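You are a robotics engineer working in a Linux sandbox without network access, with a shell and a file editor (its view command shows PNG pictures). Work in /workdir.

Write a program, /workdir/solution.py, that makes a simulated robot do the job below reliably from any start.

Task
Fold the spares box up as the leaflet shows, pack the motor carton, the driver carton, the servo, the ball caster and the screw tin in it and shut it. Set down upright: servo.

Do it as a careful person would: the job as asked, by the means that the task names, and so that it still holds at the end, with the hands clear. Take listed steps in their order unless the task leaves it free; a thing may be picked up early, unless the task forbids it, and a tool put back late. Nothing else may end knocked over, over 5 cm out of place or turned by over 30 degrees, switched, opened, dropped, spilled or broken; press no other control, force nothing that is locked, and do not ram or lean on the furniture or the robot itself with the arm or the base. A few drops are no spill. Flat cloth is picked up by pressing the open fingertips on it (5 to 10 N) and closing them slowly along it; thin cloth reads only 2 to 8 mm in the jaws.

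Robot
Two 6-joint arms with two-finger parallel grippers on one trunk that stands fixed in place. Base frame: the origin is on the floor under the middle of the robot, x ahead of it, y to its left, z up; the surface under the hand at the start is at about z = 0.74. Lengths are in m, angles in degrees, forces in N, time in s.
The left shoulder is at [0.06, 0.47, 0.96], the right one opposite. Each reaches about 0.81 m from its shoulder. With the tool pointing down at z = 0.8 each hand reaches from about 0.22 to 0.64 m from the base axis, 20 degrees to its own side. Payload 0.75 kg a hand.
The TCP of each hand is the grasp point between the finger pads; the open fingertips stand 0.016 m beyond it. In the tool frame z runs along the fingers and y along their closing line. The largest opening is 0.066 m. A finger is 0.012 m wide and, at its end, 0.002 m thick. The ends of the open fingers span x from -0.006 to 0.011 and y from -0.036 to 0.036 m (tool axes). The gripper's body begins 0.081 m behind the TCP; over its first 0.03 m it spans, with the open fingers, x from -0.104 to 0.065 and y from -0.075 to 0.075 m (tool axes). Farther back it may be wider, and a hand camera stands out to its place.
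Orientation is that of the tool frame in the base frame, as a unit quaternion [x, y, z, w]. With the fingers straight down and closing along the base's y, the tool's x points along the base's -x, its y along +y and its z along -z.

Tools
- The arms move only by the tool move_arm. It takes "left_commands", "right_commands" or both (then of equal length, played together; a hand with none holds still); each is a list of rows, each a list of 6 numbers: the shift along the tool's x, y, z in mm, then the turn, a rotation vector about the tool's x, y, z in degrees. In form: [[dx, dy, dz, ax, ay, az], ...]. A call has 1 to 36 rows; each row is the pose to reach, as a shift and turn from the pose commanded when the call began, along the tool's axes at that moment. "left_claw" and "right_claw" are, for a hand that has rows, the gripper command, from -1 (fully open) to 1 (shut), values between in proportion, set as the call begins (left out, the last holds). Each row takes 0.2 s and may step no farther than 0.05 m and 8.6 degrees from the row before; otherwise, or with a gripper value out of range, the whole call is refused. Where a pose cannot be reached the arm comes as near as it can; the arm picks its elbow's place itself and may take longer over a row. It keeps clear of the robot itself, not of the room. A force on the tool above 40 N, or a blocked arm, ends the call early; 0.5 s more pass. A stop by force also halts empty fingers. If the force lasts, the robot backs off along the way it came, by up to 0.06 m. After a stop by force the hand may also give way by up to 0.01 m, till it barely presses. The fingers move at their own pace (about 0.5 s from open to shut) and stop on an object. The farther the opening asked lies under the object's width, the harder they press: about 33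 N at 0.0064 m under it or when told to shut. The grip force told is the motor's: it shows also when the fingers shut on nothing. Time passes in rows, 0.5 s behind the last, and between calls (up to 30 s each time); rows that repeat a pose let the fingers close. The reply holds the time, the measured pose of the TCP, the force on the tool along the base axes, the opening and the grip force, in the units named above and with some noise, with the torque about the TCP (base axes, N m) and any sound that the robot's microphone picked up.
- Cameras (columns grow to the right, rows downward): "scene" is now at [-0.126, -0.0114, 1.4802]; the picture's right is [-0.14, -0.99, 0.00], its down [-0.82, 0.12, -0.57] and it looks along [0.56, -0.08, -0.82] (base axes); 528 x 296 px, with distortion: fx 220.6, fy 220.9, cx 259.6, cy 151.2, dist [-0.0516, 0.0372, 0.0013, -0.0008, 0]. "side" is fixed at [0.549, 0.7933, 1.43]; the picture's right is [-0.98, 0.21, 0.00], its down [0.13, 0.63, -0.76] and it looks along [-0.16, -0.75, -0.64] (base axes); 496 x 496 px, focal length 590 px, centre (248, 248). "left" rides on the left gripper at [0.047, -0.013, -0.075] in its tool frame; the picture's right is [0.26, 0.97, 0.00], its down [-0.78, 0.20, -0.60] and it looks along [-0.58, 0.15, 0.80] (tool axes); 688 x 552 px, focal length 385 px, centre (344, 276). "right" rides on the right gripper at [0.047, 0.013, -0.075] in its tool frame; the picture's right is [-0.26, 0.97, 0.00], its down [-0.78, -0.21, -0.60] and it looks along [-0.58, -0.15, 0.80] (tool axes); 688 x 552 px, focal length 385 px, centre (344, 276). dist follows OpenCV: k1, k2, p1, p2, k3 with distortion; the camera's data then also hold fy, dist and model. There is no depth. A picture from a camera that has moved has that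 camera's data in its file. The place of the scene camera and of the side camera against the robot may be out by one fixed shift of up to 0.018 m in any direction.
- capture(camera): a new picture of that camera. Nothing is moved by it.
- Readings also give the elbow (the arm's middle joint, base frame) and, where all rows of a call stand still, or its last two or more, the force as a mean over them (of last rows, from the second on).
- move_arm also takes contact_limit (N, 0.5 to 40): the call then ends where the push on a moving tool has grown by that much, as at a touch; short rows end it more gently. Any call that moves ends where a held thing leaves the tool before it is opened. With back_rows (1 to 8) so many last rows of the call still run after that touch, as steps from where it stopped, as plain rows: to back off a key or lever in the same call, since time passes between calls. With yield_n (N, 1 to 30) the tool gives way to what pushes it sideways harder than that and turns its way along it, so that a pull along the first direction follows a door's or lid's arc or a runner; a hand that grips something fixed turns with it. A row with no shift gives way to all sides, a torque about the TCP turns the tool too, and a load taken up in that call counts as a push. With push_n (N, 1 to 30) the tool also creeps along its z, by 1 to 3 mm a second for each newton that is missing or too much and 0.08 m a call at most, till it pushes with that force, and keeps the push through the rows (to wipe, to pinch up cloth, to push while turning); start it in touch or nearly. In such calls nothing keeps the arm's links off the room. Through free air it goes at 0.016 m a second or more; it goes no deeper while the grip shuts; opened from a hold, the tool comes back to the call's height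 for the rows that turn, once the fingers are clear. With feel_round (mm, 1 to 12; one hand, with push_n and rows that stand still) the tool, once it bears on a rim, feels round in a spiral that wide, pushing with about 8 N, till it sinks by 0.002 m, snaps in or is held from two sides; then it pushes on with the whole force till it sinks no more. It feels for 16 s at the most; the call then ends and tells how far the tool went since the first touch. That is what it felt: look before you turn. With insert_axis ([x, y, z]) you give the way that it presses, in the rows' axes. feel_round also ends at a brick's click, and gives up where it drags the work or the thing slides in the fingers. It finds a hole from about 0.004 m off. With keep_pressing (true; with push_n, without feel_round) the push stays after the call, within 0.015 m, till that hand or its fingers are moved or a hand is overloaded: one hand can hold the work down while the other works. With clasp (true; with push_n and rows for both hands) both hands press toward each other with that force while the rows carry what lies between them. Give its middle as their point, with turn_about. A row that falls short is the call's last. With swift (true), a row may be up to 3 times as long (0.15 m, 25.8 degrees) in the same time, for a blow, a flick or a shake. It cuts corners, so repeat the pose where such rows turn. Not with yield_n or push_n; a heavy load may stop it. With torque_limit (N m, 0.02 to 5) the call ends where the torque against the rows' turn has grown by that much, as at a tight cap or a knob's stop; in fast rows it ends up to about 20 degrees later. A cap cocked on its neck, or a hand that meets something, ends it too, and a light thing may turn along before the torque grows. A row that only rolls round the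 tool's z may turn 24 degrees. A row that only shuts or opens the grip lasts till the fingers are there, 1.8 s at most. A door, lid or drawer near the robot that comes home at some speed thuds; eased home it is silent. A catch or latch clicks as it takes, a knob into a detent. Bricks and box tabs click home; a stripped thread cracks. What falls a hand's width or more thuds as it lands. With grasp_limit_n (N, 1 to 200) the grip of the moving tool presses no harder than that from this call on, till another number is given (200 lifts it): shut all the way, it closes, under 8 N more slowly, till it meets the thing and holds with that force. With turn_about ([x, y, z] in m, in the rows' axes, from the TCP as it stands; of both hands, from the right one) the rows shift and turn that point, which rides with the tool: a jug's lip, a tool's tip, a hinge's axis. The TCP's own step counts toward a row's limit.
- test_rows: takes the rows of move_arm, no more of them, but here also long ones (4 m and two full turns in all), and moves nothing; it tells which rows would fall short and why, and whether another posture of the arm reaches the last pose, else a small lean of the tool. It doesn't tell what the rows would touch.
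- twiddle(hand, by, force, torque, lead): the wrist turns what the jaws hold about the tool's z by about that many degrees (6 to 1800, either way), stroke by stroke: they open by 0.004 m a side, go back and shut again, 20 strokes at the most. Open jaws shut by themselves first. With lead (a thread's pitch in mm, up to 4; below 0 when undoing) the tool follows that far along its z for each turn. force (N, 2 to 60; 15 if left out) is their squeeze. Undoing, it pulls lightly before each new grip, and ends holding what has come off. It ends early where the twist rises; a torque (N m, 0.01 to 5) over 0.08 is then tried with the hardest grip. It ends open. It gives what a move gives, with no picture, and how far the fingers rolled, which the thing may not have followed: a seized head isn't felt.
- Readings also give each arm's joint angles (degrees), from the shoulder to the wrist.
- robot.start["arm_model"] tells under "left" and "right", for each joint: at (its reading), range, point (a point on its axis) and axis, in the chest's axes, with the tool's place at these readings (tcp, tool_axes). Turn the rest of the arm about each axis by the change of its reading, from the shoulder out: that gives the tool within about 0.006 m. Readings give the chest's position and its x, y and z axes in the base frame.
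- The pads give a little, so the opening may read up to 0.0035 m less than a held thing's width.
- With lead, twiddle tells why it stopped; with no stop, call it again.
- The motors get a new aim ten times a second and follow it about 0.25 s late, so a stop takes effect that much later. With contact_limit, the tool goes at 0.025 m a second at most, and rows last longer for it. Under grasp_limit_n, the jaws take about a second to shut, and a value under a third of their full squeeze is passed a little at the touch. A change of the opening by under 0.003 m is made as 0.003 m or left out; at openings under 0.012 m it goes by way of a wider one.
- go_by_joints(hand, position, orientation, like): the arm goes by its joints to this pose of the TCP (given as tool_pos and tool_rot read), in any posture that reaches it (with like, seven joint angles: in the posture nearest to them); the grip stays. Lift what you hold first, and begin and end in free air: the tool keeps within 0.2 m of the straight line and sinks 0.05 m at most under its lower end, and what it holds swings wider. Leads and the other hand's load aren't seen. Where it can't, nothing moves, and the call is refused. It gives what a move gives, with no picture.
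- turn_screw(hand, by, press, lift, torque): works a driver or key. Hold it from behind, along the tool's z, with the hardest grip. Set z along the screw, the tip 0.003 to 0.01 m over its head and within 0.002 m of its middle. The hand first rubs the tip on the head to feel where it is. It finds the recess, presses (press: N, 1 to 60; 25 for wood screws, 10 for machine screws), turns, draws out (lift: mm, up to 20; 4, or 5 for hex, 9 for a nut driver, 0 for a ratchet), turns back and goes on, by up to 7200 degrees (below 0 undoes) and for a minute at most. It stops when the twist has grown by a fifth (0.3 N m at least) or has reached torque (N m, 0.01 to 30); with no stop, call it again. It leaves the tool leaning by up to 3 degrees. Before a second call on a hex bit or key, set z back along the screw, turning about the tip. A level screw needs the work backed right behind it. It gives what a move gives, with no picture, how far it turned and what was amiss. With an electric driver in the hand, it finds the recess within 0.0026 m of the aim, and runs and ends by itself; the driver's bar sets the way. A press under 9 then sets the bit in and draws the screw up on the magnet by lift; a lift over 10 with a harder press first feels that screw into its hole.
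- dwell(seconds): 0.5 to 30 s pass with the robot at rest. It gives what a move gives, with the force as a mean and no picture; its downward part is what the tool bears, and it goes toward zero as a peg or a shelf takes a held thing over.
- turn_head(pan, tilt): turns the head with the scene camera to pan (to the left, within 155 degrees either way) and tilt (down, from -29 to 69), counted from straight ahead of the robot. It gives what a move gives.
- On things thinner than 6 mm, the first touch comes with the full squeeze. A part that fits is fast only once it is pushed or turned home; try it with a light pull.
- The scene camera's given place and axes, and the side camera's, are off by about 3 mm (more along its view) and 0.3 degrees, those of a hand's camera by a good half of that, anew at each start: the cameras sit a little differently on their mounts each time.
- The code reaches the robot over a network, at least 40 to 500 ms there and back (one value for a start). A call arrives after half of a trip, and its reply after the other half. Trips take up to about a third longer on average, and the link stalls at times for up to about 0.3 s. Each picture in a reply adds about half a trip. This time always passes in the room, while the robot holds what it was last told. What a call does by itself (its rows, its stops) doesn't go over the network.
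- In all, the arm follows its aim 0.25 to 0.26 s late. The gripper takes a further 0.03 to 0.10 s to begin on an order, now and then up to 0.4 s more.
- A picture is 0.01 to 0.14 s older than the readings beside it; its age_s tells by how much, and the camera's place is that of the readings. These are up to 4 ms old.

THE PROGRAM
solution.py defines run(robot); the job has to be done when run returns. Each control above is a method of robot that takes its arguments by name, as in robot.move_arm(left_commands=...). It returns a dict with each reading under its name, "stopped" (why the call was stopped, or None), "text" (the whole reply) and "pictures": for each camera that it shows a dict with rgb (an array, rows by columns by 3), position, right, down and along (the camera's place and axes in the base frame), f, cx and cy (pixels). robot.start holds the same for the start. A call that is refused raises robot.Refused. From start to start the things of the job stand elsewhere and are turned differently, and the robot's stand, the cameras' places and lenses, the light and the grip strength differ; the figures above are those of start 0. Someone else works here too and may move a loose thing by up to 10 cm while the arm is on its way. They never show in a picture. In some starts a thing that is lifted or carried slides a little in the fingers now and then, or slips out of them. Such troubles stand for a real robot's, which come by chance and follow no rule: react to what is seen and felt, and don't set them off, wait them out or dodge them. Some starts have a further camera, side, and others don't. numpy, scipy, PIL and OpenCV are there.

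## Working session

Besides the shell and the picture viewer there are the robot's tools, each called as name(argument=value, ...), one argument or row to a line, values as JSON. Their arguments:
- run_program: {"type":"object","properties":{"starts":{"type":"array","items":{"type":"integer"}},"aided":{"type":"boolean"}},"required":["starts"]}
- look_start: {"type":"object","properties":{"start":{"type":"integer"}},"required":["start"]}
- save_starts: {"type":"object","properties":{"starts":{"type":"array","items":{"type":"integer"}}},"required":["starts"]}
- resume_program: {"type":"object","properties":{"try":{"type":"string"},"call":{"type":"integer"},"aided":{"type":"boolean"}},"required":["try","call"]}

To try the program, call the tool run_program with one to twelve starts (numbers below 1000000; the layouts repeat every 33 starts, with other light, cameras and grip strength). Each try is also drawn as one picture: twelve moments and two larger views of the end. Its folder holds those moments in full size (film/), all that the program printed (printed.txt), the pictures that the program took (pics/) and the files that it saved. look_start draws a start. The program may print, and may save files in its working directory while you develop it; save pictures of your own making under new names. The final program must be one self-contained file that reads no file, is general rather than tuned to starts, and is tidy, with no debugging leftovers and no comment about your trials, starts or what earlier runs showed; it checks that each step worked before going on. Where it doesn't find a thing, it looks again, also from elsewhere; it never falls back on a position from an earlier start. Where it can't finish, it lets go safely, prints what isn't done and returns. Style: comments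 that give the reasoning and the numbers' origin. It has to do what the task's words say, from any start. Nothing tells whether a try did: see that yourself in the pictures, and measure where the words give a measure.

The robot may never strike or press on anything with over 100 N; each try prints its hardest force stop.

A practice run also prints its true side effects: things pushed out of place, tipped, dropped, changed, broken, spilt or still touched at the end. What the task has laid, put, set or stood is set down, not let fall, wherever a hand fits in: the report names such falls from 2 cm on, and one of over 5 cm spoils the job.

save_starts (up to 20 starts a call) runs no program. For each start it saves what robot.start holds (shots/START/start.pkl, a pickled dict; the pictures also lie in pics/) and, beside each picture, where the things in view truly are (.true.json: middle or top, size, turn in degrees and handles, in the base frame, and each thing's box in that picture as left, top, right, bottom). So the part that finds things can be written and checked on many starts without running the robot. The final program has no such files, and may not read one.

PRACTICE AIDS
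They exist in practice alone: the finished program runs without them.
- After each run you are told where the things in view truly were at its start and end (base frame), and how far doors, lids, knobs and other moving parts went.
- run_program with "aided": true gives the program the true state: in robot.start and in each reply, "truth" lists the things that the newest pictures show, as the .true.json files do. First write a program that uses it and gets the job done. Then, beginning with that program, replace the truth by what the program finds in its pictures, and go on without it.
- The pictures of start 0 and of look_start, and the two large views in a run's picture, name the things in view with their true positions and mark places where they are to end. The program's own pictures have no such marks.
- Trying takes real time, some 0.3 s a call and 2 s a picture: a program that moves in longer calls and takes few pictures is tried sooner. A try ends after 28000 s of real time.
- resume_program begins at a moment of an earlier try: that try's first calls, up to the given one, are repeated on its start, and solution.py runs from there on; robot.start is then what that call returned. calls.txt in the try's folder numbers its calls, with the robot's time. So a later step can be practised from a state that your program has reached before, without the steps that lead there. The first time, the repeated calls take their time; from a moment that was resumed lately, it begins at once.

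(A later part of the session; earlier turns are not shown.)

```bash
cd /workdir; cat src/f_fold.py
```

```text
# ---------------------------------------------------------------- folding

# The points below are the blank's own (see blank), moved by the few millimetres that a fingertip
# needs. Only the pads' flat faces stick to card, so panels are clamped and turned where possible.
SOAK = 20               # s: a crease that is held bent so long stays some 8 degrees farther over


def lean(du=0.0, dv=0.0):
    """Direction of the fingers when the hand leans over towards +u and +v (degrees)."""
    return -unit([np.tan(du * DEG), np.tan(dv * DEG), 1])


def rest(bent):
    """Angle to which a crease springs back after it was bent that far (measured on this card)."""
    return 0.55 * bent - 4


def fingertip(side, width):
    """End of one finger's pad in the tool frame."""
    return TIP + (0, side * width / 2, 0)


class Folder(Watcher):
    """The moves that turn the blank into a box. self.box is its pose, self.angles its creases."""

    def at(self, p, along, closing, tip=TIP):
        """Tool pose that puts `tip` on the point p (mm); all directions in the box frame."""
        R = self.box[:3, :3] @ tool_axes(along, closing)
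        return pose(R, apply(self.box, np.divide(p, 1000)) - R @ tip)

    def where(self, hand, tip=TIP):
        """Where that point of the hand is in the box frame (mm)."""
        return apply(inv(self.box) @ self.arms[hand].now, tip) * 1000

    def spot(self, panel, point):
        """Where a point of the flat blank is now."""
        return apply(fold(self.angles)[panel], point)

    def come(self, hand, T, width, way=UP, check=True):
        """Cross over above everything, see that the box is still there, and come straight to T.

        There is no need to `check` while the other hand holds the box.
        """
        self.rise(hand)
        self.travel(hand, self.above(T, way, 0.04))
        if check:
            self.check_box()
        self.follow(hand, [T], width=width, free=True, grasp_limit_n=FULL)
        if check:
            self.check_box()

    def pin(self, hand, point, along, closing):
        """Hold the card down on the table with the shut fingers."""
        self.come(hand, self.at([*point, 14], along, closing), 0)
        self.follow(hand, [self.at([*point, 6], along, closing)], push=-UP * 8)

    def carry(self, hand, place):
        """Slide the box, which that hand holds, to a place (x, y, turn)."""
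        goal = on_table(*place)
        T = goal @ inv(self.box) @ self.arms[hand].goal
        self.follow(hand, [T], step=0.02)
        self.settle(hand, T)
        self.box = goal

    def roll(self, hand, crease, axis, angle, count, step=0.004, push=None):
        """Turn the hand, from its last aim and in `count` stages, about a crease that lies on the table."""
        T, point = self.arms[hand].goal, apply(self.box, np.r_[crease, CARD / 2] / 1000)
        poses = [about(T, point, self.box[:3, :3] @ axis, a) for a in np.linspace(0, angle, count + 1)[1:]]
        self.follow(hand, poses, step=step, push=push, onward=True)

    def soak(self, seconds=SOAK):
        self.take(self.robot.dwell(seconds=seconds))

    def drag(self, places):
        """Press the open fingertips on the flat blank's middle and lead it through these poses."""
        hand, arm, push = "left", self.arms["left"], -UP * 7
        out = apply(self.box, [0, 0.035, 0]) - arm.shoulder
        out = self.box[:3, :3].T @ unit(out * (1, 1, 0))
        middle = [0, 35 if self.angles["side", FAR] < 45 else 15, CARD]
        for back in (0, 15, 30, 45):
            T = self.at(middle, np.tan(back * DEG) * out - Z, np.cross(Z, out))
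            poses = [B @ inv(self.box) @ T for B in places]
            if all(self.reaches(hand, shifted(P, UP * 0.04)) for P in [T, *poses]):
                break
        self.come(hand, shifted(T, UP * 0.01), OPEN)
        self.follow(hand, [T], step=0.004, push=push)
        self.follow(hand, poses, step=0.015, push=push, hold=2, onward=True)
        short = (poses[-1] - arm.now)[:3, 3] * (1, 1, 0)        # the table's friction holds it back
        self.follow(hand, [shifted(poses[-1], np.clip(short, -0.015, 0.015))], push=push, onward=True)
        self.box = places[-1]

    def haul(self, place):
        """Take a standing side wall between the pads, which squares the box to them, and slide it.

        False if no wall stands yet, or no hand reaches it.
        """
        goal = on_table(*place)
        for hand, s, tilt in product(HANDS, (FAR, NEAR), (0, 30, 55)):
            wall = fold({("side", s): max(self.angles["side", s], 78)})["side", s]
            side = self.arms[hand].side
            T = self.at(apply(wall, [112 * s, 20 * side, CARD / 2]),
                        -s * wall[:3, 0] - np.tan(tilt * DEG) * side * V, side * -s * wall[:3, 2])
            if self.angles["side", s] > 65 and all(self.reaches(hand, B @ inv(self.box) @ shifted(T, UP * z))
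                                                   for B in (self.box, goal) for z in (0, 0.06)):
                self.come(hand, T, 0.05)
                self.grip(hand, 0, rows=4)
                self.carry(hand, place)
                self.grip(hand, 0.024)
                return True
        return False

    # -------- side walls and ears

    def raise_ear(self, s):
        """Bend the rear ear up from flat, so that there is something to take hold of.

        One finger holds the side wall down, the other presses on the ear's edge, and the hand rolls
        about the first. At 8 N the pad takes the edge along to 44 degrees without buckling the card.
        """
        hand, arm, side = "left", self.arms["left"], -s
        slant = 2.8 / 62.7      # the outer finger reaches down beside the card
        T = self.at([115.5 * s, 65.5, CARD], -Z - slant * V, side * V, fingertip(-side, OPEN))
        self.come(hand, shifted(T, UP * 0.011), OPEN)
        self.settle(hand, shifted(T, UP * 0.007))
        self.follow(hand, [T], step=0.004, push=-UP * 4)
        self.grip(hand, 0, rows=6, grasp_limit_n=5)
        self.note("shut %s %s" % (self.where(hand, fingertip(-side, arm.width)).round(1), self.where(hand, fingertip(side, arm.width)).round(1)))
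        self.follow(hand, [T], step=0.004, push=-UP * 14)
        self.grip(hand, 0, grasp_limit_n=8)
        pivot = apply(arm.now, fingertip(-side, arm.width))
        turns = [about(arm.now, pivot, self.box[:3, 0], a) for a in np.r_[np.arange(1, 8), np.linspace(8, 44, 8)]]
        self.follow(hand, turns, step=0.004, push=-UP * 14)
        self.note("pinched", hand)
        self.follow(hand, [shifted(arm.now, UP * 0.004)], hold=0)
        self.follow(hand, [shifted(arm.now, UP * 0.008)], width=OPEN, grasp_limit_n=FULL)
        self.rise(hand)

    def tip_side(self, s):
        """Take the raised rear ear by its edges and tip the side wall up with it. Returns where it should rest."""
        hand, arm, start = "left", self.arms["left"], self.angles["side", s]
        middle = self.spot(("ear", s, REAR), [115.5 * s, 98.5, CARD / 2])
        T = self.at([*middle[:2], 4.5], -Z, U)
        self.come(hand, shifted(T, UP * 0.011), 0.058)
        self.settle(hand, T)
        # A wall that is already partly up may stand up between the closing jaws. They stop
        # short of clamping it, which would swing the whole blank round by the ear's angle.
        self.grip(hand, 0.013, rows=4)
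        self.note("ear grip", hand)
        start, roll = (start, 54) if arm.width > 0.025 else (70, 40)     # until the hand's body nears the table
        self.roll(hand, (91.5 * s, 0), -s * V, roll, 9, push=-UP * 3)
        self.soak(SOAK if start > 10 else 1)
        self.note("tipped", hand)
        # It is led back to where it rests; all the way if the wall has got between the jaws.
        back = min(0.45 * (start + roll) + 3, roll) if arm.width > 0.02 else roll
        self.roll(hand, (91.5 * s, 0), s * V, back, 4, step=0.008)
        self.grip(hand, 0.056)
        self.follow(hand, [shifted(arm.now, -arm.now[:3, 2] * 0.06)])
        return rest(start + roll)

    def crease_side(self, s, place):
        """Close the jaws on the side wall, which stands it up, and lay it over 47 degrees beyond that."""
        hand = "left"
        edge = self.spot(("side", s), [137.5 * s, 0, 0])[0]
        middle = s * max(91.5, abs(edge) + 7 - 33)      # the outer finger comes down 7 mm beside its edge
        T = self.at([middle, 0, CARD], -Z, U)
        self.come(hand, shifted(T, UP * 0.011), OPEN)
        self.follow(hand, [T], step=0.004, push=-UP * 3)
        self.grip(hand, 0, rows=5)
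        self.note("clamped", hand)
        self.carry(hand, place)
        self.roll(hand, (middle, 0), -s * V, 47, 9, push=-UP * 5)
        self.note("over", hand)
        self.soak(30)
        self.roll(hand, (middle, 0), s * V, 50, 7, step=0.008)
        self.grip(hand, 0.04)
        self.rise(hand)

    def hold_ear(self, s, e, side, angle):
        """Tool pose with that ear between the pads; the wrist has the ear's whole turn before it."""
        frame = fold({("side", s): side, ("ear", s, e): angle})["ear", s, e]
        return self.at(apply(frame, [117.5 * s, 111.5 * e, CARD / 2]), -s * frame[:3, 0], -e * frame[:3, 2])

    def crease_ear(self, s, e):
        """Clamp the ear of a standing side wall and turn it in with the wrist, to 142 degrees, from
        where it springs back to 80. True if it has stayed between the pads."""
        hand, side, start = "left", max(self.angles["side", s], 78), self.angles["ear", s, e]
        self.come(hand, self.hold_ear(s, e, side, start), 0.05, check=False)
        self.grip(hand, 0, rows=4)
        self.note("ear clamp", hand)
        if self.arms[hand].width < 0.001:
            self.rise(hand)
            return False
        # The wall is stood upright on the way, or the ear's lower edge would run into the floor.
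        self.follow(hand, [self.hold_ear(s, e, np.interp(a, [start, start + 40], [side, 87]), a)
                           for a in np.linspace(start, 142, 22)], step=0.008)
        held = self.arms[hand].width > 0.001
        self.soak()
        self.note("ear over", hand)
        self.follow(hand, [self.hold_ear(s, e, np.interp(a, [80, 142], [side, 87]), a)
                           for a in np.linspace(142, 80, 9)], step=0.01)
        self.grip(hand, 0.024)
        self.rise(hand)
        return held

    # -------- front wall

    def tip_front(self):
        """Hold the box by an ear and tip it over its front edge: the table bends the front wall up."""
        hand, ear = "left", ("ear", NEAR, REAR)
        self.come(hand, self.hold_ear(NEAR, REAR, self.angles["side", NEAR], self.angles[ear]), 0.04)
        self.grip(hand, 0)
        self.follow(hand, [self.hold_ear(NEAR, REAR, 88, 90)], step=0.005)
        self.roll(hand, (0, -76.5), U, 60, 11, step=0.015)
        self.soak()
        self.note("tipped", hand)
        self.roll(hand, (0, -76.5), -U, 60, 11, step=0.02)
        self.grip(hand, 0.024)
        self.rise(hand)

    def hold_side(self, place):
        """Take the near side wall and keep it upright, as a stop for the front wall, and the box down."""
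        wall = fold({("side", NEAR): 88.5})["side", NEAR]

        def grasp(out=0):
            return self.at(apply(wall, [-106, 28, CARD / 2 - out]), wall[:3, 0] - 0.5 * V, wall[:3, 2])

        self.come("left", grasp(4), 0.036)
        self.grip("left", 0)
        self.box = on_table(*place)
        self.follow("left", [grasp()], step=0.01)
        self.settle("left", grasp())
        self.follow("left", [grasp()], push=-UP * 7)

    def roll_front(self):
        """The upper finger turns the inner wall over while the lower one backs the front wall.

        Each stage gives the angles of front wall, rim and inner wall, and the hand's tilt. Of three
        creases in a row, the one with the longest lever gives first, so the front wall leads.
        """
        hand = "right"
        start = [self.angles[n] for n in ("front", "rim", "inner")]

        def upper(angles, tilt, width, reach=35, back=0):
            """The upper fingertip on the inner wall (43.2 mm wide), `reach` mm from its crease."""
            edge = apply(fold(dict(zip(("front", "rim", "inner"), angles)))["inner"], [-20, -171.7, 0])
            slope = max(110 - tilt, sum(angles))
            reach = np.interp(sum(angles), [50, 90], [28, reach])
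            tip = edge + (43.2 - reach) * np.array([0, np.cos(slope * DEG), -np.sin(slope * DEG)]) - back * V
            return self.at(tip, lean(0, -tilt), V, fingertip(1, width))

        def ahead(*stages):
            """A wall that has sprung back from an earlier attempt is past the first stages."""
            return [upper(*stage) for stage in stages if sum(stage[0]) > sum(start) + 4]

        # The jaws open only when the wall is high enough for the lower finger to clear the table.
        if sum(start) < 66:
            self.come(hand, upper(start, 38, 0, back=14), 0, check=False)
            self.follow(hand, [upper(start, 38, 0), *ahead(((35, 7, 6), 38, 0)), upper((50, 11, 9), 38, 0)], step=0.008)
            self.note("third", hand)
            self.follow(hand, [upper((50, 11, 9), 38, 0.044)], hold=2, relax=False, onward=True)
            self.follow(hand, ahead(((58, 15, 12), 38, 0.044), ((65, 20, 15), 38, 0.044)),
                        step=0.008, width=0.044, onward=True)
        else:
            self.come(hand, upper(start, 38, 0.044, back=14), 0.044, check=False)
            self.follow(hand, [upper(start, 38, 0.044)], step=0.008)
        self.note("half", hand)
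        push = self.press(hand, ahead(*[(angles, tilt, 0.044) for angles, tilt in (
            ((71, 24, 19), 40), ((77, 28, 23), 42), ((81, 33, 27), 44), ((84, 37, 30), 44), ((86, 42, 36), 34),
            ((87, 48, 42), 25), ((88, 52, 46), 21), ((88, 56, 50), 19))]), self.box[:3, :3] @ (0, 2, -1))
        push = self.press(hand, [upper(angles, 16, 0.034, reach) for angles, reach in (
            ((88, 60, 54), 28), ((88, 66, 60), 30), ((88, 72, 66), 32))], push, width=0.034)
        self.press(hand, [upper((88, 72, 66), tilt, 0.034, 32) for tilt in (8, 0)], push)

    def squeeze_front(self):
        """Reach down past the inner wall's edge, where the lever is longest, and shut the jaws.

        If they stall, the hand pulls as well. True once the wall is as thin as it should be.
        """
        hand = "right"
        for pull in (0, 6, 12):
            self.press(hand, [self.at([-20, -63, z], -Z, V) for z in (18, 12, 7, 5)], (0, 0, -3), width=0.033)
            self.note("narrow", hand)
            self.follow(hand, [self.at([-20, -73, 5], -Z, V)] * 3, width=0, hold=3,
                        push=self.box[:3, :3] @ (0, -pull, -3), firm=False, onward=True)
            self.note("squeezed", hand)
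            if self.arms[hand].width < FRONT_WALL:
                return True
        return False

    def lock_tabs(self):
        """The squeezed wall has its tabs over the slots. Rolling the hand inwards shears it: the
        inner pad takes the inner half down, and the tabs click in at about 10 degrees."""
        hand = "right"
        # The arm is nearly stretched, so the wrist stays where it is and the box slides instead.
        poses = [self.at([-20, -73 - WRIST * 1000 * a * DEG, 10], lean(0, a), V) for a in range(0, 17, 4)]
        if self.where(hand)[2] < 7:     # on the floor, the inner finger could not sink
            self.grip(hand, 0.013)
            self.follow(hand, poses[:1])
            self.grip(hand, 0)
        self.grip("left", 0.024)
        self.away("left")
        for _ in range(3):
            self.grip(hand, 0, grasp_limit_n=FULL)
            self.follow(hand, poses, step=0.008, hold=2, push=-UP * 4, firm=False, onward=True)
            self.note("slid", hand)
            self.grip(hand, 0, grasp_limit_n=5)     # on the way back the pads have to slide
            self.follow(hand, poses[::-1], step=0.015, push=-UP * 2, firm=False, onward=True)
            if self.locked:
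                break

    def leave_front(self):
        """A wall that springs open between the pads would be lifted along, so they open wide."""
        self.follow("right", [self.arms["right"].now], width=OPEN, hold=4, grasp_limit_n=FULL)
        self.away("right")

    @property
    def locked(self):
        """Each of the front wall's two tabs clicks as it goes into its slot."""
        return self.clicks >= 2

    def take_front(self, hand, u=0, height=22):
        """Clamp the standing front wall from above. True if it is as thin as it should be."""
        self.come(hand, self.at([u, -73, height], -Z, V), 0.03)
        self.grip(hand, 0)
        return 2 * CARD / 1000 < self.arms[hand].width < FRONT_WALL

    # -------- the lid's creases

    def tip_back(self, place):
        """Tip the empty tray over its rear edge, so that the table bends the back wall up."""
        hand = "left"
        self.take_front(hand)
        self.carry(hand, place)
        self.roll(hand, (0, 76.5), -U, 88, 15, step=0.02)
        self.soak()
        self.note("tipped", hand)
        self.roll(hand, (0, 76.5), U, 88, 15, step=0.025)
        self.grip(hand, 0.04)
        self.rise(hand)

    def hold_wing(self, s, angle, off=0.0):
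        """Tool pose with that wing between the pads, or `off` it; 25 degrees askew, to clear the lid."""
        frame = fold({**self.angles, ("wing", s): angle})["wing", s]
        along = -frame[:3, :3] @ (np.cos(25 * DEG) * V + np.sin(25 * DEG) * s * U)
        return self.at(apply(frame, [114 * s, 230, CARD / 2]) - off * along, along, s * frame[:3, 2])

    def crease_wing(self, s):
        """Clamp the wing from the lid's free end and turn it in to 150 degrees, so that it rests at 87
        and will pass inside the side wall. True if it has stayed between the pads."""
        hand, start = "left", max(self.angles["wing", s], 15 * s)
        T = self.hold_wing(s, start)
        self.come(hand, T, 0.056, way=-T[:3, 2], check=False)
        self.grip(hand, 0)
        self.note("wing clamp", hand)
        self.follow(hand, [self.hold_wing(s, a) for a in np.linspace(start, 150, 24)], step=0.008)
        self.note("wing over", hand)
        held = self.arms[hand].width > 0.001
        self.soak()
        self.follow(hand, [self.hold_wing(s, a) for a in np.linspace(150, 88, 10)], step=0.01)
        self.grip(hand, 0.024)
        self.follow(hand, [self.hold_wing(s, 88, 70)])
        return held

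    def hold_flap(self, back, angle, off=0.0):
        frame = fold({"back": back, "flap": angle})["flap"]
        return self.at(apply(frame, [0, 285 + off, CARD / 2]), -frame[:3, 1], -frame[:3, 2])

    def crease_flap(self):
        """Clamp the flap from its free edge and turn it over the lid, but only so far that it rests at
        62 degrees: the lid has no catch, and is held shut by the flap's spring against the front wall."""
        hand, back = "left", self.angles["back"] + 0.75 * self.angles["lid"]
        T = self.hold_flap(back, 10)
        self.come(hand, T, 0.056, way=-T[:3, 2], check=False)
        self.grip(hand, 0)
        self.note("flap clamp", hand)
        if self.arms[hand].width < 0.001:
            raise Upset("the flap is not between the fingers")
        self.follow(hand, [self.hold_flap(back, a) for a in np.linspace(10, 106, 24)], step=0.02)
        self.note("flap over", hand)
        # Folded over the lid, the flap hardly shows against it; the jaws tell that it has come along.
        self.angles["flap"] = 62 if self.arms[hand].width > 0.001 else 20
        self.soak()
        self.follow(hand, [self.hold_flap(back, a) for a in np.linspace(106, 62, 8)], step=0.02)
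        self.grip(hand, 0.024)
        self.follow(hand, [self.hold_flap(back, 62, 60)])

    # -------- shutting the lid

    def behind_lid(self, back, lid, off=0.0):
        """The shut fingers against the lid; close to its hinge if that is already creased."""
        frame = fold({"back": back, "lid": lid})["lid"]
        pitch = np.interp(back + lid, [35, 100], [5, 35]) * DEG
        reach = np.interp(lid, [15, 40], [np.interp(back + lid, [50, 100], [232, 205]), 138])
        return self.at(apply(frame, [0, reach, -off]), [0, -np.cos(pitch), -np.sin(pitch)], -Z)

    def span(self, point, lid, way, width):
        """One fingertip on a point, and the other on the lid, that `way` along it from there."""
        frame = fold({"back": 90, "lid": lid})["lid"]
        _, v, z = apply(inv(frame), point)
        closing = way * unit(point - apply(frame, [0, v + way * np.sqrt((1000 * width) ** 2 - z ** 2), 0]))
        return self.at(point, np.cross(closing, U), closing, fingertip(way, width))

    def over_hinge(self, lid, off=0.0):
        return self.span(np.array([0, 78.5 + off, 36]), lid, 1, 0.06)

    def over_flap(self, lid, flap):
        return self.span(apply(fold({"back": 90, "lid": lid, "flap": flap})["flap"], [0, 286, 0]), lid, -1, 0.047)

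    def before_front(self, off=0.0, height=24):
        return self.at([0, -78.5 - off, height], lean(0, -45), -U)

    def on_lid(self, height):
        return self.at([0, -22, height], lean(0, -5), V, fingertip(1, OPEN))

    def lift_lid(self):
        """With the right hand holding the front wall, the left one pushes the back wall upright."""
        back, lid = self.angles["back"], self.angles["lid"]
        T = self.behind_lid(back, lid, 12)
        self.rise("left")
        self.travel("left", shifted(T, UP * 0.05 - T[:3, 2] * 0.1))
        self.follow("left", [shifted(T, -T[:3, 2] * 0.07), T], width=0, free=True)
        self.follow("left", [self.behind_lid(b, np.interp(b, [back, back + 25], [lid, max(lid, 12)]))
                             for b in np.linspace(back, 90, 10)], step=0.015)
        self.note("up", "left")

    def lower_lid(self):
        """The left hand, astride the hinge, bends the lid over while the right one stops the box."""
        self.grip("right", 0.024)
        self.follow("right", [shifted(self.arms["right"].now, UP * 0.05)], hold=0)
        self.follow("right", [self.before_front(45, 75), self.before_front(25)], width=0.06)
        self.follow("right", [self.before_front(4)], step=0.006)
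        self.settle("right", self.before_front(3))
        self.note("stop", "right")
        T, start = self.arms["left"].goal, np.clip(self.angles["lid"], 20, 50)
        self.follow("left", [shifted(T, T[:3, 1] * 0.03)], step=0.01, width=0.06)
        self.follow("left", [self.over_hinge(a, np.interp(a, [15, 50], [12, 0])) for a in np.linspace(start, 54, 8)],
                    step=0.006, onward=True)
        self.press("left", [self.over_hinge(a) for a in (58, 60)], self.box[:3, :3] @ (0, -1, -2), most=10)
        self.note("lid 60", "left")

    def tuck_flap(self):
        """The right hand, astride the lid's front edge, bends the flap in and leads it down."""
        hand, T = "right", self.over_flap(66, 62)
        self.follow(hand, [self.before_front(45, 60), self.at([0, -125, 140], -Z, V), shifted(T, UP * 0.055)],
                    width=0.047)
        self.follow(hand, [T], step=0.008)
        self.note("taken", hand)
        self.cap("side")
        # The left hand leans out of the way and only backs the back wall from here on.
        self.follow("left", [self.at([0, 78.5, 36], lean(0, 60), V, fingertip(1, 0.06))], step=0.01)
        self.note("backing", "left")
        push = (0, 0, -2)
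        # The flap's edge passes the rim at 75 degrees. If it lands on it, it is bent in further.
        for flap in (114, 124):
            push = self.press(hand, [self.over_flap(68, flap - a) for a in (34, 18, 6, 0)], push)
            self.cap("side")
            poses = [self.over_flap(a, flap) for a in (71, 74, 77, 79, 79)]
            self.press(hand, poses, push)
            self.cap("side")
            self.note("entered", hand)
            if apply(self.arms[hand].now, TIP)[2] - apply(poses[-1], TIP)[2] < 0.004:
                break
        # The front finger has to come above the rim before the jaws open, or it would drag the box.
        self.follow(hand, [self.at([0, -22, 68], lean(0, 3), V, fingertip(1, 0.047))], step=0.008, onward=True)

    def press_home(self):
        """Press the lid down with one finger. True if that gets down to the walls' height of 48 mm."""
        hand = "right"
        self.press(hand, [self.on_lid(z) for z in (68, 57, 50, 47, 47)], (0, 0, -3), most=14, width=OPEN)
        self.note("home", hand)
        height = self.where(hand, fingertip(1, OPEN))[2]
        self.follow(hand, [self.on_lid(90)], step=0.012)
        return height < 54

    def seat_rim(self):
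        """Gripping shears the front wall by the play of its tabs; a press on its top levels it."""
        hand, T = "right", self.at([0, -71, 48], lean(0, -5), -U)
        self.come(hand, shifted(T, UP * 0.012), OPEN, check=False)
        self.follow(hand, [shifted(T, UP * 0.001)], step=0.004)
        self.follow(hand, [T], hold=4, push=-UP * 15)
        self.note("seated", hand)
```

```bash
cd /workdir; cat src/h_job.py; cat v/x3.py
```

```text
# ---------------------------------------------------------------- the job

# Where the box lies for each step so that both arms can do it: x, y and turn, and how far its
# middle has to be from the table's near edge, for the table to bear what is pressed down.
PLACES = {("side", NEAR): (0.392, 0.16, 0, 0.135), ("side", FAR): (0.373, 0.17, 4, 0.1),
          ("ears", NEAR): (0.385, 0.17, -5, 0.1), ("ears", FAR): (0.352, 0.18, 4, 0.095),
          "front": (0.39, 0.08, 0, 0.105), "back": (0.38, 0.06, 0, 0.1), "flap": (0.38, 0.06, -6, 0.1),
          ("wing", NEAR): (0.38, 0.06, -20, 0.1), ("wing", FAR): (0.38, 0.06, 6, 0.1),
          "pack": (0.36, 0.0, 0, 0.075)}
# The front wall's creases: where they may lie, where they spring back to if the wall is let go
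# unlocked, and where all the tray's creases are held once it is locked.
FRONT_RANGES = {"front": (0, 94), "rim": (0, 98), "inner": (0, 110)}
SPRUNG = {"front": 40, "rim": 56, "inner": 48}
TRAY = {"front": 90, "rim": 82, "inner": 97, **{n: 89 for s in (NEAR, FAR) for n in (("side", s), ("ear", s, FRONT))}}


class Job(Packer):
    """The steps in the leaflet's order, each looked at and repeated till it has worked."""

    def __init__(self, robot):
        super().__init__(robot)
        self.firm = set()       # the creases that have been given their last, firm touch
        self.aside = 0.0        # how far the box has been slid aside from the place for packing
        self.lid_tried = False  # whether the lid has been lowered before

    def place(self, step):
        """Where the box lies for that step on this table."""
        x, y, yaw, inset = PLACES[step]
        out = max(0, self.edge + inset - x)
        # Farther out, the left arm only reaches round the ears if they are more before its shoulder.
        return x + out, y + 1.4 * out * (step[0] == "ears"), yaw

    def look(self, ranges, **how):
        """Once the tabs are in their slots, the tray's creases cannot move any more."""
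        if self.locked:
            self.angles.update(TRAY)
        super().look({n: r for n, r in ranges.items() if not (self.locked and n in TRAY)}, **how)

    def saw(self, *creases, **how):
        """Look at creases that were worked on, each given as (name, expected, lowest, highest)."""
        self.angles.update({c[0]: c[1] for c in creases})
        self.look({c[0]: c[2:] for c in creases}, **how)

    def swept(self, places):
        """How much the box would run into on its way through these poses."""
        things = ~self.plain & (GRID[..., 0] > self.edge + 0.015) | (self.ground > 0)
        shapes = [P for B in line(self.box, places, 0.02, 4 * DEG) for P in faces(B, self.angles)[::2]]
        return np.sum(things * grid_cover(shapes))

    def way_to(self, place):
        """Poses for dragging the blank. Under the fingertips it turns by only about 0.6 radians
        per metre that it slides, so it is led to and fro where the way is too short."""
        x, y, yaw = place
        start, left = self.box[:2, 3], wrap(yaw * DEG - rotvec(self.box)[2])
        ways = []
        for aside, stroke, count in product((0, -0.025), (0, 0.04, 0.08, 0.12), (1, 2, 3)):
            stops = np.array([start, (min(start[0], x) + aside, start[1]),
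                              *[(x + aside, y + stroke), (x + aside, y)] * count, (x, y)])
            run = np.cumsum(np.linalg.norm(np.diff(stops, axis=0), axis=1))
            way = [on_table(*p, yaw - a) for p, a in zip(stops[1:], left * (1 - run / (run[-1] + 1e-9)) / DEG)]
            ways.append((self.swept(way) + 5 * max(abs(left) - 0.6 * run[-1], 0) / DEG + 20 * run[-1], way))
        return min(ways, key=lambda w: w[0])[1]

    def bring(self, place, slack=1):
        """Slide the empty box to the place where the arms can do the next step.

        They have 8 mm, 12 mm and 3.5 degrees to spare, or `slack` times that; less is asked each time.
        """
        for ease in (1, 1, 1.3, 1.6, 2, 2.5):
            off = inv(on_table(*place)) @ self.box
            if np.all(abs(np.r_[off[:2, 3], rotvec(off)[2]]) < max(slack, ease) * np.array([0.008, 0.012, 3.5 * DEG])):
                return
            if not self.haul(place):
                self.drag(self.way_to(place))
            self.saw()
        raise GiveUp("the box does not slide to the place of work")

    # Each step below returns True if its aim is reached. If not, it does one piece of work
    # towards it and looks at the result.

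    def clear_table(self):
        """Put the things aside that stand where the blank is folded."""
        self.find_all(THINGS)
        # The caster goes first, to get a spot on the brown table, where it shows best.
        todo = sorted(filter(self.in_the_way, self.things), key=lambda n: n != "ball caster")
        if todo:
            self.map_table()
        for name in todo:
            if not self.inspect(name, self.things[name]) or not self.in_the_way(name) or self.park(name):
                break
        return not todo

    def raise_side(self, s):
        """First an ear comes up, then the wall by that ear; from 35 degrees on the jaws can take the wall."""
        side, ear, place = ("side", s), ("ear", s, REAR), self.place(("side", s))
        angle, bent = self.angles[side], self.angles[ear]
        if side in self.firm and angle > 70:
            return True
        if angle > 35:
            self.bring(place, 4)
            self.crease_side(s, place)
            self.firm.add(side)
            self.saw((side, 78, angle - 8, 96), (ear, bent, 0, 44), far=s == FAR)
        elif bent < 12 and angle < 12:
            self.bring(place)
            self.raise_ear(s)
            self.saw((ear, 20, 0, 36), far=s == FAR)
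        else:
            self.bring(place, 2)
            self.saw((side, self.tip_side(s), angle - 4, 84), (ear, bent, 0, 44), far=s == FAR)

    def tuck_ears(self, s):
        """The right hand pins the flat front wall down, on its other side, while the left turns both ears."""
        todo = [e for e in (REAR, FRONT) if ("ear", s, e) not in self.firm]
        if not todo:
            return True
        self.bring(self.place(("ears", s)))
        along = lean(20, -42) if s == NEAR else lean(0, -40)
        closing = turn(along, 30 * DEG * (s == NEAR)) @ np.cross(Z, along)
        self.pin("right", (72, -162) if s == NEAR else (-55, -158), along, closing)
        worked = []
        for e in todo:
            # A turned ear hardly shows, so only the jaws can tell that it has come along.
            ear = "ear", s, e
            if self.crease_ear(s, e):
                self.firm.add(ear)
            worked.append((ear, 80, 66, 96) if ear in self.firm else (ear, 35, 0, 96))
            self.angles[ear] = worked[-1][1]
        self.away("right")
        self.saw(*worked, (("side", s), 78, 60, 96))

    def fold_front(self):
        """Tip the front wall up, roll it over the ears, squeeze it thin and click its tabs in."""
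        if self.locked:
            return True
        if self.angles["front"] < 9:
            self.bring(self.place(("ears", NEAR)))
            self.tip_front()
            self.saw(("front", 19, 0, 44))
            return False
        self.bring(self.place("front"))
        if self.angles["front"] < 80:
            self.hold_side(self.place("front"))
            self.roll_front()
            self.angles.update(SPRUNG)
            squeezed = self.squeeze_front()
        else:
            squeezed = self.take_front("right", -20, 10)
        if squeezed:
            self.lock_tabs()
        self.leave_front()
        self.grip("left", 0.024)
        self.look(FRONT_RANGES)

    def raise_back(self):
        """The lid has to stand off the table for the hand to get at its wings and its flap."""
        if self.angles["back"] + 0.75 * self.angles["lid"] > 29:
            return True
        self.bring(self.place("back"), 3)
        self.tip_back(self.place("back"))
        self.angles.update({("ear", s, REAR): 84 for s in (NEAR, FAR)})
        self.saw(("back", 37, 0, 64), ("lid", 0, -8, 24))

    def slide(self, place):
        """Slide the tray by its front wall; the right hand keeps hold of it."""
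        self.away("left")
        self.take_front("right")
        self.carry("right", place)

    def let_go(self):
        self.grip("right", 0.03)
        self.away("right")

    def fold_wing(self, s):
        """A wing that stands at less than 76 degrees would land on the side wall."""
        if self.angles["wing", s] > 76:
            return True
        self.slide(self.place(("wing", s)))
        held = self.crease_wing(s)
        self.let_go()
        self.saw((("wing", s), 87, 64 * held, 112))

    def fold_flap(self):
        if self.angles["flap"] > 40:
            return True
        self.slide(self.place("flap"))
        self.crease_flap()
        self.let_go()
        self.saw(("back", self.angles["back"], 10, 64))

    def pack(self):
        """See what is inside and what is still outside, and put in the next thing."""
        place = np.add(self.place("pack"), (0, self.aside, 0))
        gap, turned = apart(self.box, on_table(*place))
        if gap > 0.015 or turned > 6 * DEG:
            self.slide(place)
            self.let_go()
            self.saw()
            return False
        self.map_table()
        self.check_box(250)     # the shadows of what is packed look brown, too
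        inside = self.view_of(apply(self.box, [0, 0, 0.01]), 0.27)
        todo = [name for name in THINGS if name not in self.packed or self.look_inside(name, inside) is None]
        if "servo" not in todo and self.toppled("servo"):
            self.packed.remove("servo")
            return False
        missing = self.find_all(todo)
        # What the jaws had till its place may just be hard to see there, unless it shows outside.
        self.packed -= set(todo) - set(missing)
        if self.packed == set(THINGS):
            self.saw()
            return True
        lost = [name for name in missing if name not in self.packed]
        # What has slipped into the box is taken again and set down properly, before anything lands on it.
        for name in lost if self.aside else []:
            T = self.look_inside(name, inside)
            if T is not None:
                self.things[name] = T
                if not self.stow(name) and not self.toppled(name):
                    self.packed.add(name)
                return False
        for name in todo if self.aside or not lost else []:
            if name not in missing and (not self.inspect(name, self.things[name]) or self.stow(name)):
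                return False
        # What is not to be found or taken may have fallen against the front wall, so the box gives way.
        self.aside = 0.04

    def close(self):
        """Lower the lid, tuck its flap in and press it home; then see that it stays down by itself."""
        # Without its flap tucked in, the lid springs back to some 50 degrees at either crease.
        nearly = self.angles["back"] + self.angles["lid"] > 150
        if nearly and "lid" in self.firm and self.angles["back"] + self.angles["lid"] > 168:
            return True
        if nearly:
            self.come("right", self.on_lid(90), OPEN)
        else:
            # A lid that did not go down before has most likely caught on a side wall with a wing.
            for s in (NEAR, FAR) * self.lid_tried:
                self.angles["wing", s] = 75
                self.fold_wing(s)
            self.angles["flap"], self.lid_tried = 62, True
            self.slide(self.place("pack"))
            self.lift_lid()
            self.lower_lid()
            self.tuck_flap()
        self.firm.discard("lid")
        self.angles.update(back=90, lid=90, flap=90)
        home = self.press_home()
        if not nearly:
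            self.follow("left", [shifted(self.arms["left"].now, self.box[:3, :3] @ (0, 0.02, 0.02))])
            self.away("left")
        if home:
            self.seat_rim()
            self.firm.add("lid")
        self.away("right")
        self.saw(("back", 90, 30, 94), ("lid", 90, 0, 94))

    def steps(self):
        """What is to be done, the step that does it, and the creases that it works on."""
        for s, name in ((NEAR, "near"), (FAR, "far")):
            creases = {("side", s): (0, 96), ("ear", s, REAR): (0, 44)}
            yield f"raise the {name} side wall", partial(self.raise_side, s), creases
        for s, name in ((FAR, "far"), (NEAR, "near")):
            creases = {("ear", s, e): (0, 96) for e in (FRONT, REAR)}
            yield f"turn the {name} ears in", partial(self.tuck_ears, s), creases
        yield "roll the front wall over and lock it", self.fold_front, FRONT_RANGES
        yield "crease the back wall", self.raise_back, {"back": (0, 64), "lid": (-8, 24)}
        for s, name in ((NEAR, "near"), (FAR, "far")):
            yield f"crease the lid's {name} wing", partial(self.fold_wing, s), {("wing", s): (0, 112)}
        yield "crease the lid's flap", self.fold_flap, {"back": (0, 64), "lid": (-8, 24)}
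        yield "pack the five things", self.pack, {}
        yield "shut the lid", self.close, {"back": (30, 94), "lid": (0, 94)}

    def withdraw(self):
        """Let go, without dropping a load from a height, and take both hands away."""
        arm = self.arms["right"]
        if self.load and arm.width > self.shapes[self.load].width - 0.005:
            self.put_down()
        self.load = None
        for hand in HANDS:
            self.grip(hand, min(self.arms[hand].width + 0.02, OPEN), grasp_limit_n=FULL)
        for hand in HANDS:
            self.away(hand)

    def insist(self, step, doubts, tries):
        """Repeat a step till it has worked. After a mishap, let go and look at the `doubts` first."""
        upset = False
        for _ in range(tries):
            try:
                if upset:
                    self.withdraw()
                    self.look(doubts, close=False)
                    self.look(doubts)
                    upset = False
                if step():
                    return
            except Upset as mishap:
                print("beginning the step anew:", mishap)
                self.note("UPSET %s" % mishap)
                upset = True
        raise GiveUp("the step keeps going wrong")

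    def do(self, step, doubts):
        """Someone may have put a thing in the way, so the table is looked over before each fold."""
        if step not in (self.pack, self.close):
            self.insist(self.clear_table, {}, 14)
        self.insist(step, doubts, 20 if step == self.pack else 8)


def run(robot):
    """Do the steps in turn. If one cannot be done, say what is left, and let go in any case."""
    job = Job(robot)
    todo = list(job.steps())
    try:
        job.calibrate()
        while todo:
            job.do(*todo[0][1:])
            todo.pop(0)
    except (GiveUp, Upset, robot.Refused) as reason:
        print(f"Giving up: {reason}. Not done:", "; ".join(step[0] for step in todo))
    try:
        job.withdraw()
    except (Upset, robot.Refused) as reason:
        print("The hands could not be taken clear:", reason)
from chk import *
from x2 import NAMES,QUIET
import traceback,time
Top=Job if 'Job' in globals() else Folder
class X(Top):
    """logs against the truth when aided; keeps all pictures"""
    def __init__(s,robot):
        s.f=open('log.txt','w',buffering=1);s.n=-1;s.shots=[];s.tang={};s.tthings={};s.gauge=np.eye(4);s.last={};s.fresh=[];s.marks={}
        s.t0=time.time();Top.__init__(s,robot)
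    def p(s,*a): print(s.n,*a,file=s.f)
    def truth(s,r):
        for t in r.get('truth',[]):
            s.tthings[t['name']]=t
            if 'now' in t and t['name'][11:] in NAMES: s.tang[NAMES[t['name'][11:]]]=t['now']
        s.fresh=r.get('truth',[])
    def take(s,r):
        s.n+=1;s.truth(r)
        for l in r['text'].split('\n'):
            if not l.startswith(QUIET+('taken',)): s.p('#',l[:200])
        if r.get('stopped') and getattr(s,'verbose',0): s.p('STOP',repr(r['stopped']),[k for k in r if 'sound' in k or 'heard' in k])
        Top.take(s,r);s.reply=r
        for h,a in s.arms.items(): a.force=np.array(r.get(h+'_mean force',r[h+'_contact_force']),float)
        if r.get('stopped') and 'held thing' not in r['stopped']: s.note('stop L','left');s.note('stop R','right')
        return r
    def tbox(s):
        if 'spares box' not in s.tthings: return None
        b=s.tthings['spares box'];A=[(0,0)];B=[b['centre'][:2]];yaw=b['yaw']
        piv={'front wall':(0,-.0765),'back wall':(0,.0765),'left side':(-.0915,0),'right side':(.0915,0)}
        for t in s.fresh:
            if t['name'][11:] in piv and 'pivot' in t: A.append(piv[t['name'][11:]]);B.append(t['pivot'][:2])
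        A=np.array(A,float);B=np.array(B);a=A-A.mean(0);b=B-B.mean(0)
        if np.ptp(A,axis=0).max()>0.1: yaw=(np.degrees(np.arctan2((a[:,0]*b[:,1]-a[:,1]*b[:,0]).sum(),(a*b).sum()))+yaw)/2
        R=turn(UP,yaw*DEG);return pose(R,[*(B.mean(0)-R[:2,:2]@A.mean(0)),TABLE])
    def shot(s,name):
        s.flush();r=s.robot.capture(camera=name);s.n+=1;s.truth(r);pic=r['pictures'][name]
        s.shots.append(dict(n=s.n,cam=name,pic=pic,q={h:s.arms[h].q for h in HANDS},w={h:s.arms[h].width for h in HANDS},ang=dict(s.tang),things=dict(s.tthings),tbox=s.tbox(),gauge=s.gauge,box=s.box,angles=dict(s.angles)))
        return r
    def picture(s,name): return s.shot(name)['pictures'][name]
    def view(s,name,*a):
        v=Top.view(s,name,*a);s.shots[-1]['camera']=v.camera.copy();return v
    def cap(s,*cams):
        for c in cams:
            if c!='side' or s.has_side: s.shot(c)
    def boxerr(s):
        T=s.tbox()
        if T is None: return ''
        d=inv(s.gauge@T)@s.box;return 'err(%.1f %.1f %.1f)'%(*d[:2,3]*1000,rotvec(d)[2]/DEG)
    def look(s,ranges,far=False,close=True):
        t=time.time();Top.look(s,ranges,far=far,close=close);s.shots[-1]['ranges']=ranges;s.shots[-1]['hand']=close
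        s.p('look',s.boxerr(),' '.join('%s=%.0f%s'%(nm(k),v,'/%.0f'%s.tang[k] if k in s.tang else '') for k,v in s.angles.items() if k in ranges or abs(v-s.tang.get(k,v))>2.5),'(%.3f %.3f %.0f)'%(*s.box[:2,3],rotvec(s.box)[2]/DEG))
        if getattr(s,'cheat',0):
            for k,v in s.tang.items():
                if abs(v-s.angles[k])>6 and any(NAMES.get(t['name'][11:])==k for t in s.fresh): s.angles[k]=v
    def swing(s,h,q,depth=3):
        if depth<3: s.p('split',h,depth)
        Top.swing(s,h,q,depth)
    def report(s,sightings,misses):
        s.p('calib',' '.join('%s%.1f'%(g[0][0],np.linalg.norm(m)) for g,m in zip(sightings,misses)),s.boxerr(),'t%.0f'%(time.time()-s.t0))
        if s.tbox() is not None: s.gauge=s.box@inv(s.tbox())
        s.sightings=sightings
    def note(s,tag,h=None):
        o=''
        if 'spares box' in s.tthings: b=s.tthings['spares box'];o='(%.3f %.3f %.0f%s)'%(*b['centre'][:2],b['yaw'],' t%s'%b['tilt'] if b['tilt'] else '')
        if h: a=s.arms[h];o+=' tip%s F%s w%.1f'%(s.where(h).round().astype(int).tolist(),a.force.round().astype(int).tolist(),a.width*1000)
        s.p(tag,o,' '.join('%s=%.0f'%(nm(k),v) for k,v in s.tang.items() if abs(v-s.last.get(k,0))>0.9))
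        s.last={k:(v if abs(v-s.last.get(k,0))>0.9 else s.last.get(k,0)) for k,v in s.tang.items()}
    def tell(s):
        T=s.tbox()
        if T is not None: s.p('things',' '.join('%s%s%s'%(n[:5],(apply(inv(T),s.tthings[n]['centre'])*1000).round().astype(int).tolist(),' t%s'%s.tthings[n]['tilt'] if s.tthings[n].get('tilt') else '') for n in THINGS if n in s.tthings).replace(', ',','))
    def withdraw(s):
        Top.withdraw(s);s.tell()
    def state(s): return {k:v for k,v in s.__dict__.items() if k not in ('f','robot','shots','marks','reply')}
    def mark(s,tag):
        pickle.dump((s.n,s.state()),open('marks.pk','ab'));s.p('MARK',tag,'t%.0f'%(time.time()-s.t0))
    def save(s):
        s.flush()
    def flush(s):
        for h in s.shots: pickle.dump({**h,'pic':{**h['pic'],'rgb':cv2.imencode('.png',h['pic']['rgb'],[cv2.IMWRITE_PNG_COMPRESSION,1])[1]}},open('shots.pk','ab'))
        s.shots.clear()
def frames(f):
    f=open(f,'rb')
    while f.peek(1): yield pickle.load(f)
def load_shots(run,keep=lambda h:True):
    import os;d='/workdir/runs/'+run
    if os.path.exists(d+'/shots.pkl'): return [h for h in pickle.load(open(d+'/shots.pkl','rb')) if keep(h)]
    return [{**h,'pic':{**h['pic'],'rgb':cv2.imdecode(h['pic']['rgb'],1)}} for h in frames(d+'/shots.pk') if keep(h)]
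def load_marks(run):
    import os;d='/workdir/runs/'+run
    return pickle.load(open(d+'/marks.pkl','rb')) if os.path.exists(d+'/marks.pkl') else dict(frames(d+'/marks.pk'))
def runner(f,resume=None):
    def run(robot):
        if resume:
            e=X.__new__(X);e.__dict__.update(load_marks(resume[0])[resume[1]])
            e.f=open('log.txt','w',buffering=1);e.robot=robot;e.shots=[];e.marks={};e.t0=time.time();e.reply=robot.start;e.load=getattr(e,'load',None);e.clicks=getattr(e,'clicks',0);e.things=getattr(e,'things',{});e.packed=getattr(e,'packed',set());e.firm=getattr(e,'firm',set());e.lid_tried=getattr(e,'lid_tried',False);e.aside=getattr(e,'aside',0);e.shapes={n:LYING[n] if n in LYING and getattr(e,'shapes',THINGS)[n].period==360 and getattr(e,'shapes',THINGS)[n].patch is None else THINGS[n] for n in THINGS}
        else: e=X(robot);e.has_side='side' in robot.start['pictures']
        try: f(e)
        except Exception: print(" | ".join(l.strip()[-60:] for l in traceback.format_exc().split("\n") if "File" in l and "src" in l)[-300:],traceback.format_exc().strip().split("\n")[-1][:300],file=e.f)
        e.p('END t%.0f cpu%.0f'%(time.time()-e.t0,time.process_time()));e.save()
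    return run

def whole(e,first=0,last=99):
    if getattr(e,'seam',None) is None: e.calibrate();e.mark('calibrated')
    for k,(text,step,doubts) in enumerate(e.steps()):
        if first<=k<=last: e.do(step,doubts);e.mark('%d %s'%(k,text))
    e.withdraw();e.cap('side','scene');e.note('end');e.p({nm(k):round(v) for k,v in e.tang.items()})

def replay(e,s):
    """the View that the program made of a kept shot"""
    v=View(s['pic'],s['camera'])
    if s['cam'] in HANDS:
        arm=e.arms[s['cam']];fingers=hand_points(arm.actual(s['q'][s['cam']]),s['w'][s['cam']])[:-len(HULL)].reshape(2,-1,3)
        for f in fingers: cv2.fillConvexPoly(v.rgb,cv2.convexHull(v.project(f).round().astype(np.int32)),(0.01,)*3)
    return v

def resync(e,box=None,**angles):
    """after resuming at a call that is not a mark (hands in free air)"""
    e.take(e.robot.start)
    for h in HANDS: e.swing(h,e.arms[h].q)
    if box is not None: e.box=on_table(*box)
    e.angles.update(angles)
def fine(e,tag,h='right'):
    a=e.arms[h];b=e.tthings['spares box'];T=inv(e.box)@a.now
    e.p(tag,'f%.1f r%.1f i%.1f'%tuple(e.tang[k] for k in ('front','rim','inner')),'w%.1f'%(a.width*1000),e.where(h).round(1),a.force.round(),'lean%.1f'%(np.arctan2(-T[1,2],-T[2,2])/DEG),'g%.0f'%e.reply[h+'_grip_force'],'(%.3f %.3f %.0f t%s)'%(*b['centre'][:2],b['yaw'],b['tilt']))
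```

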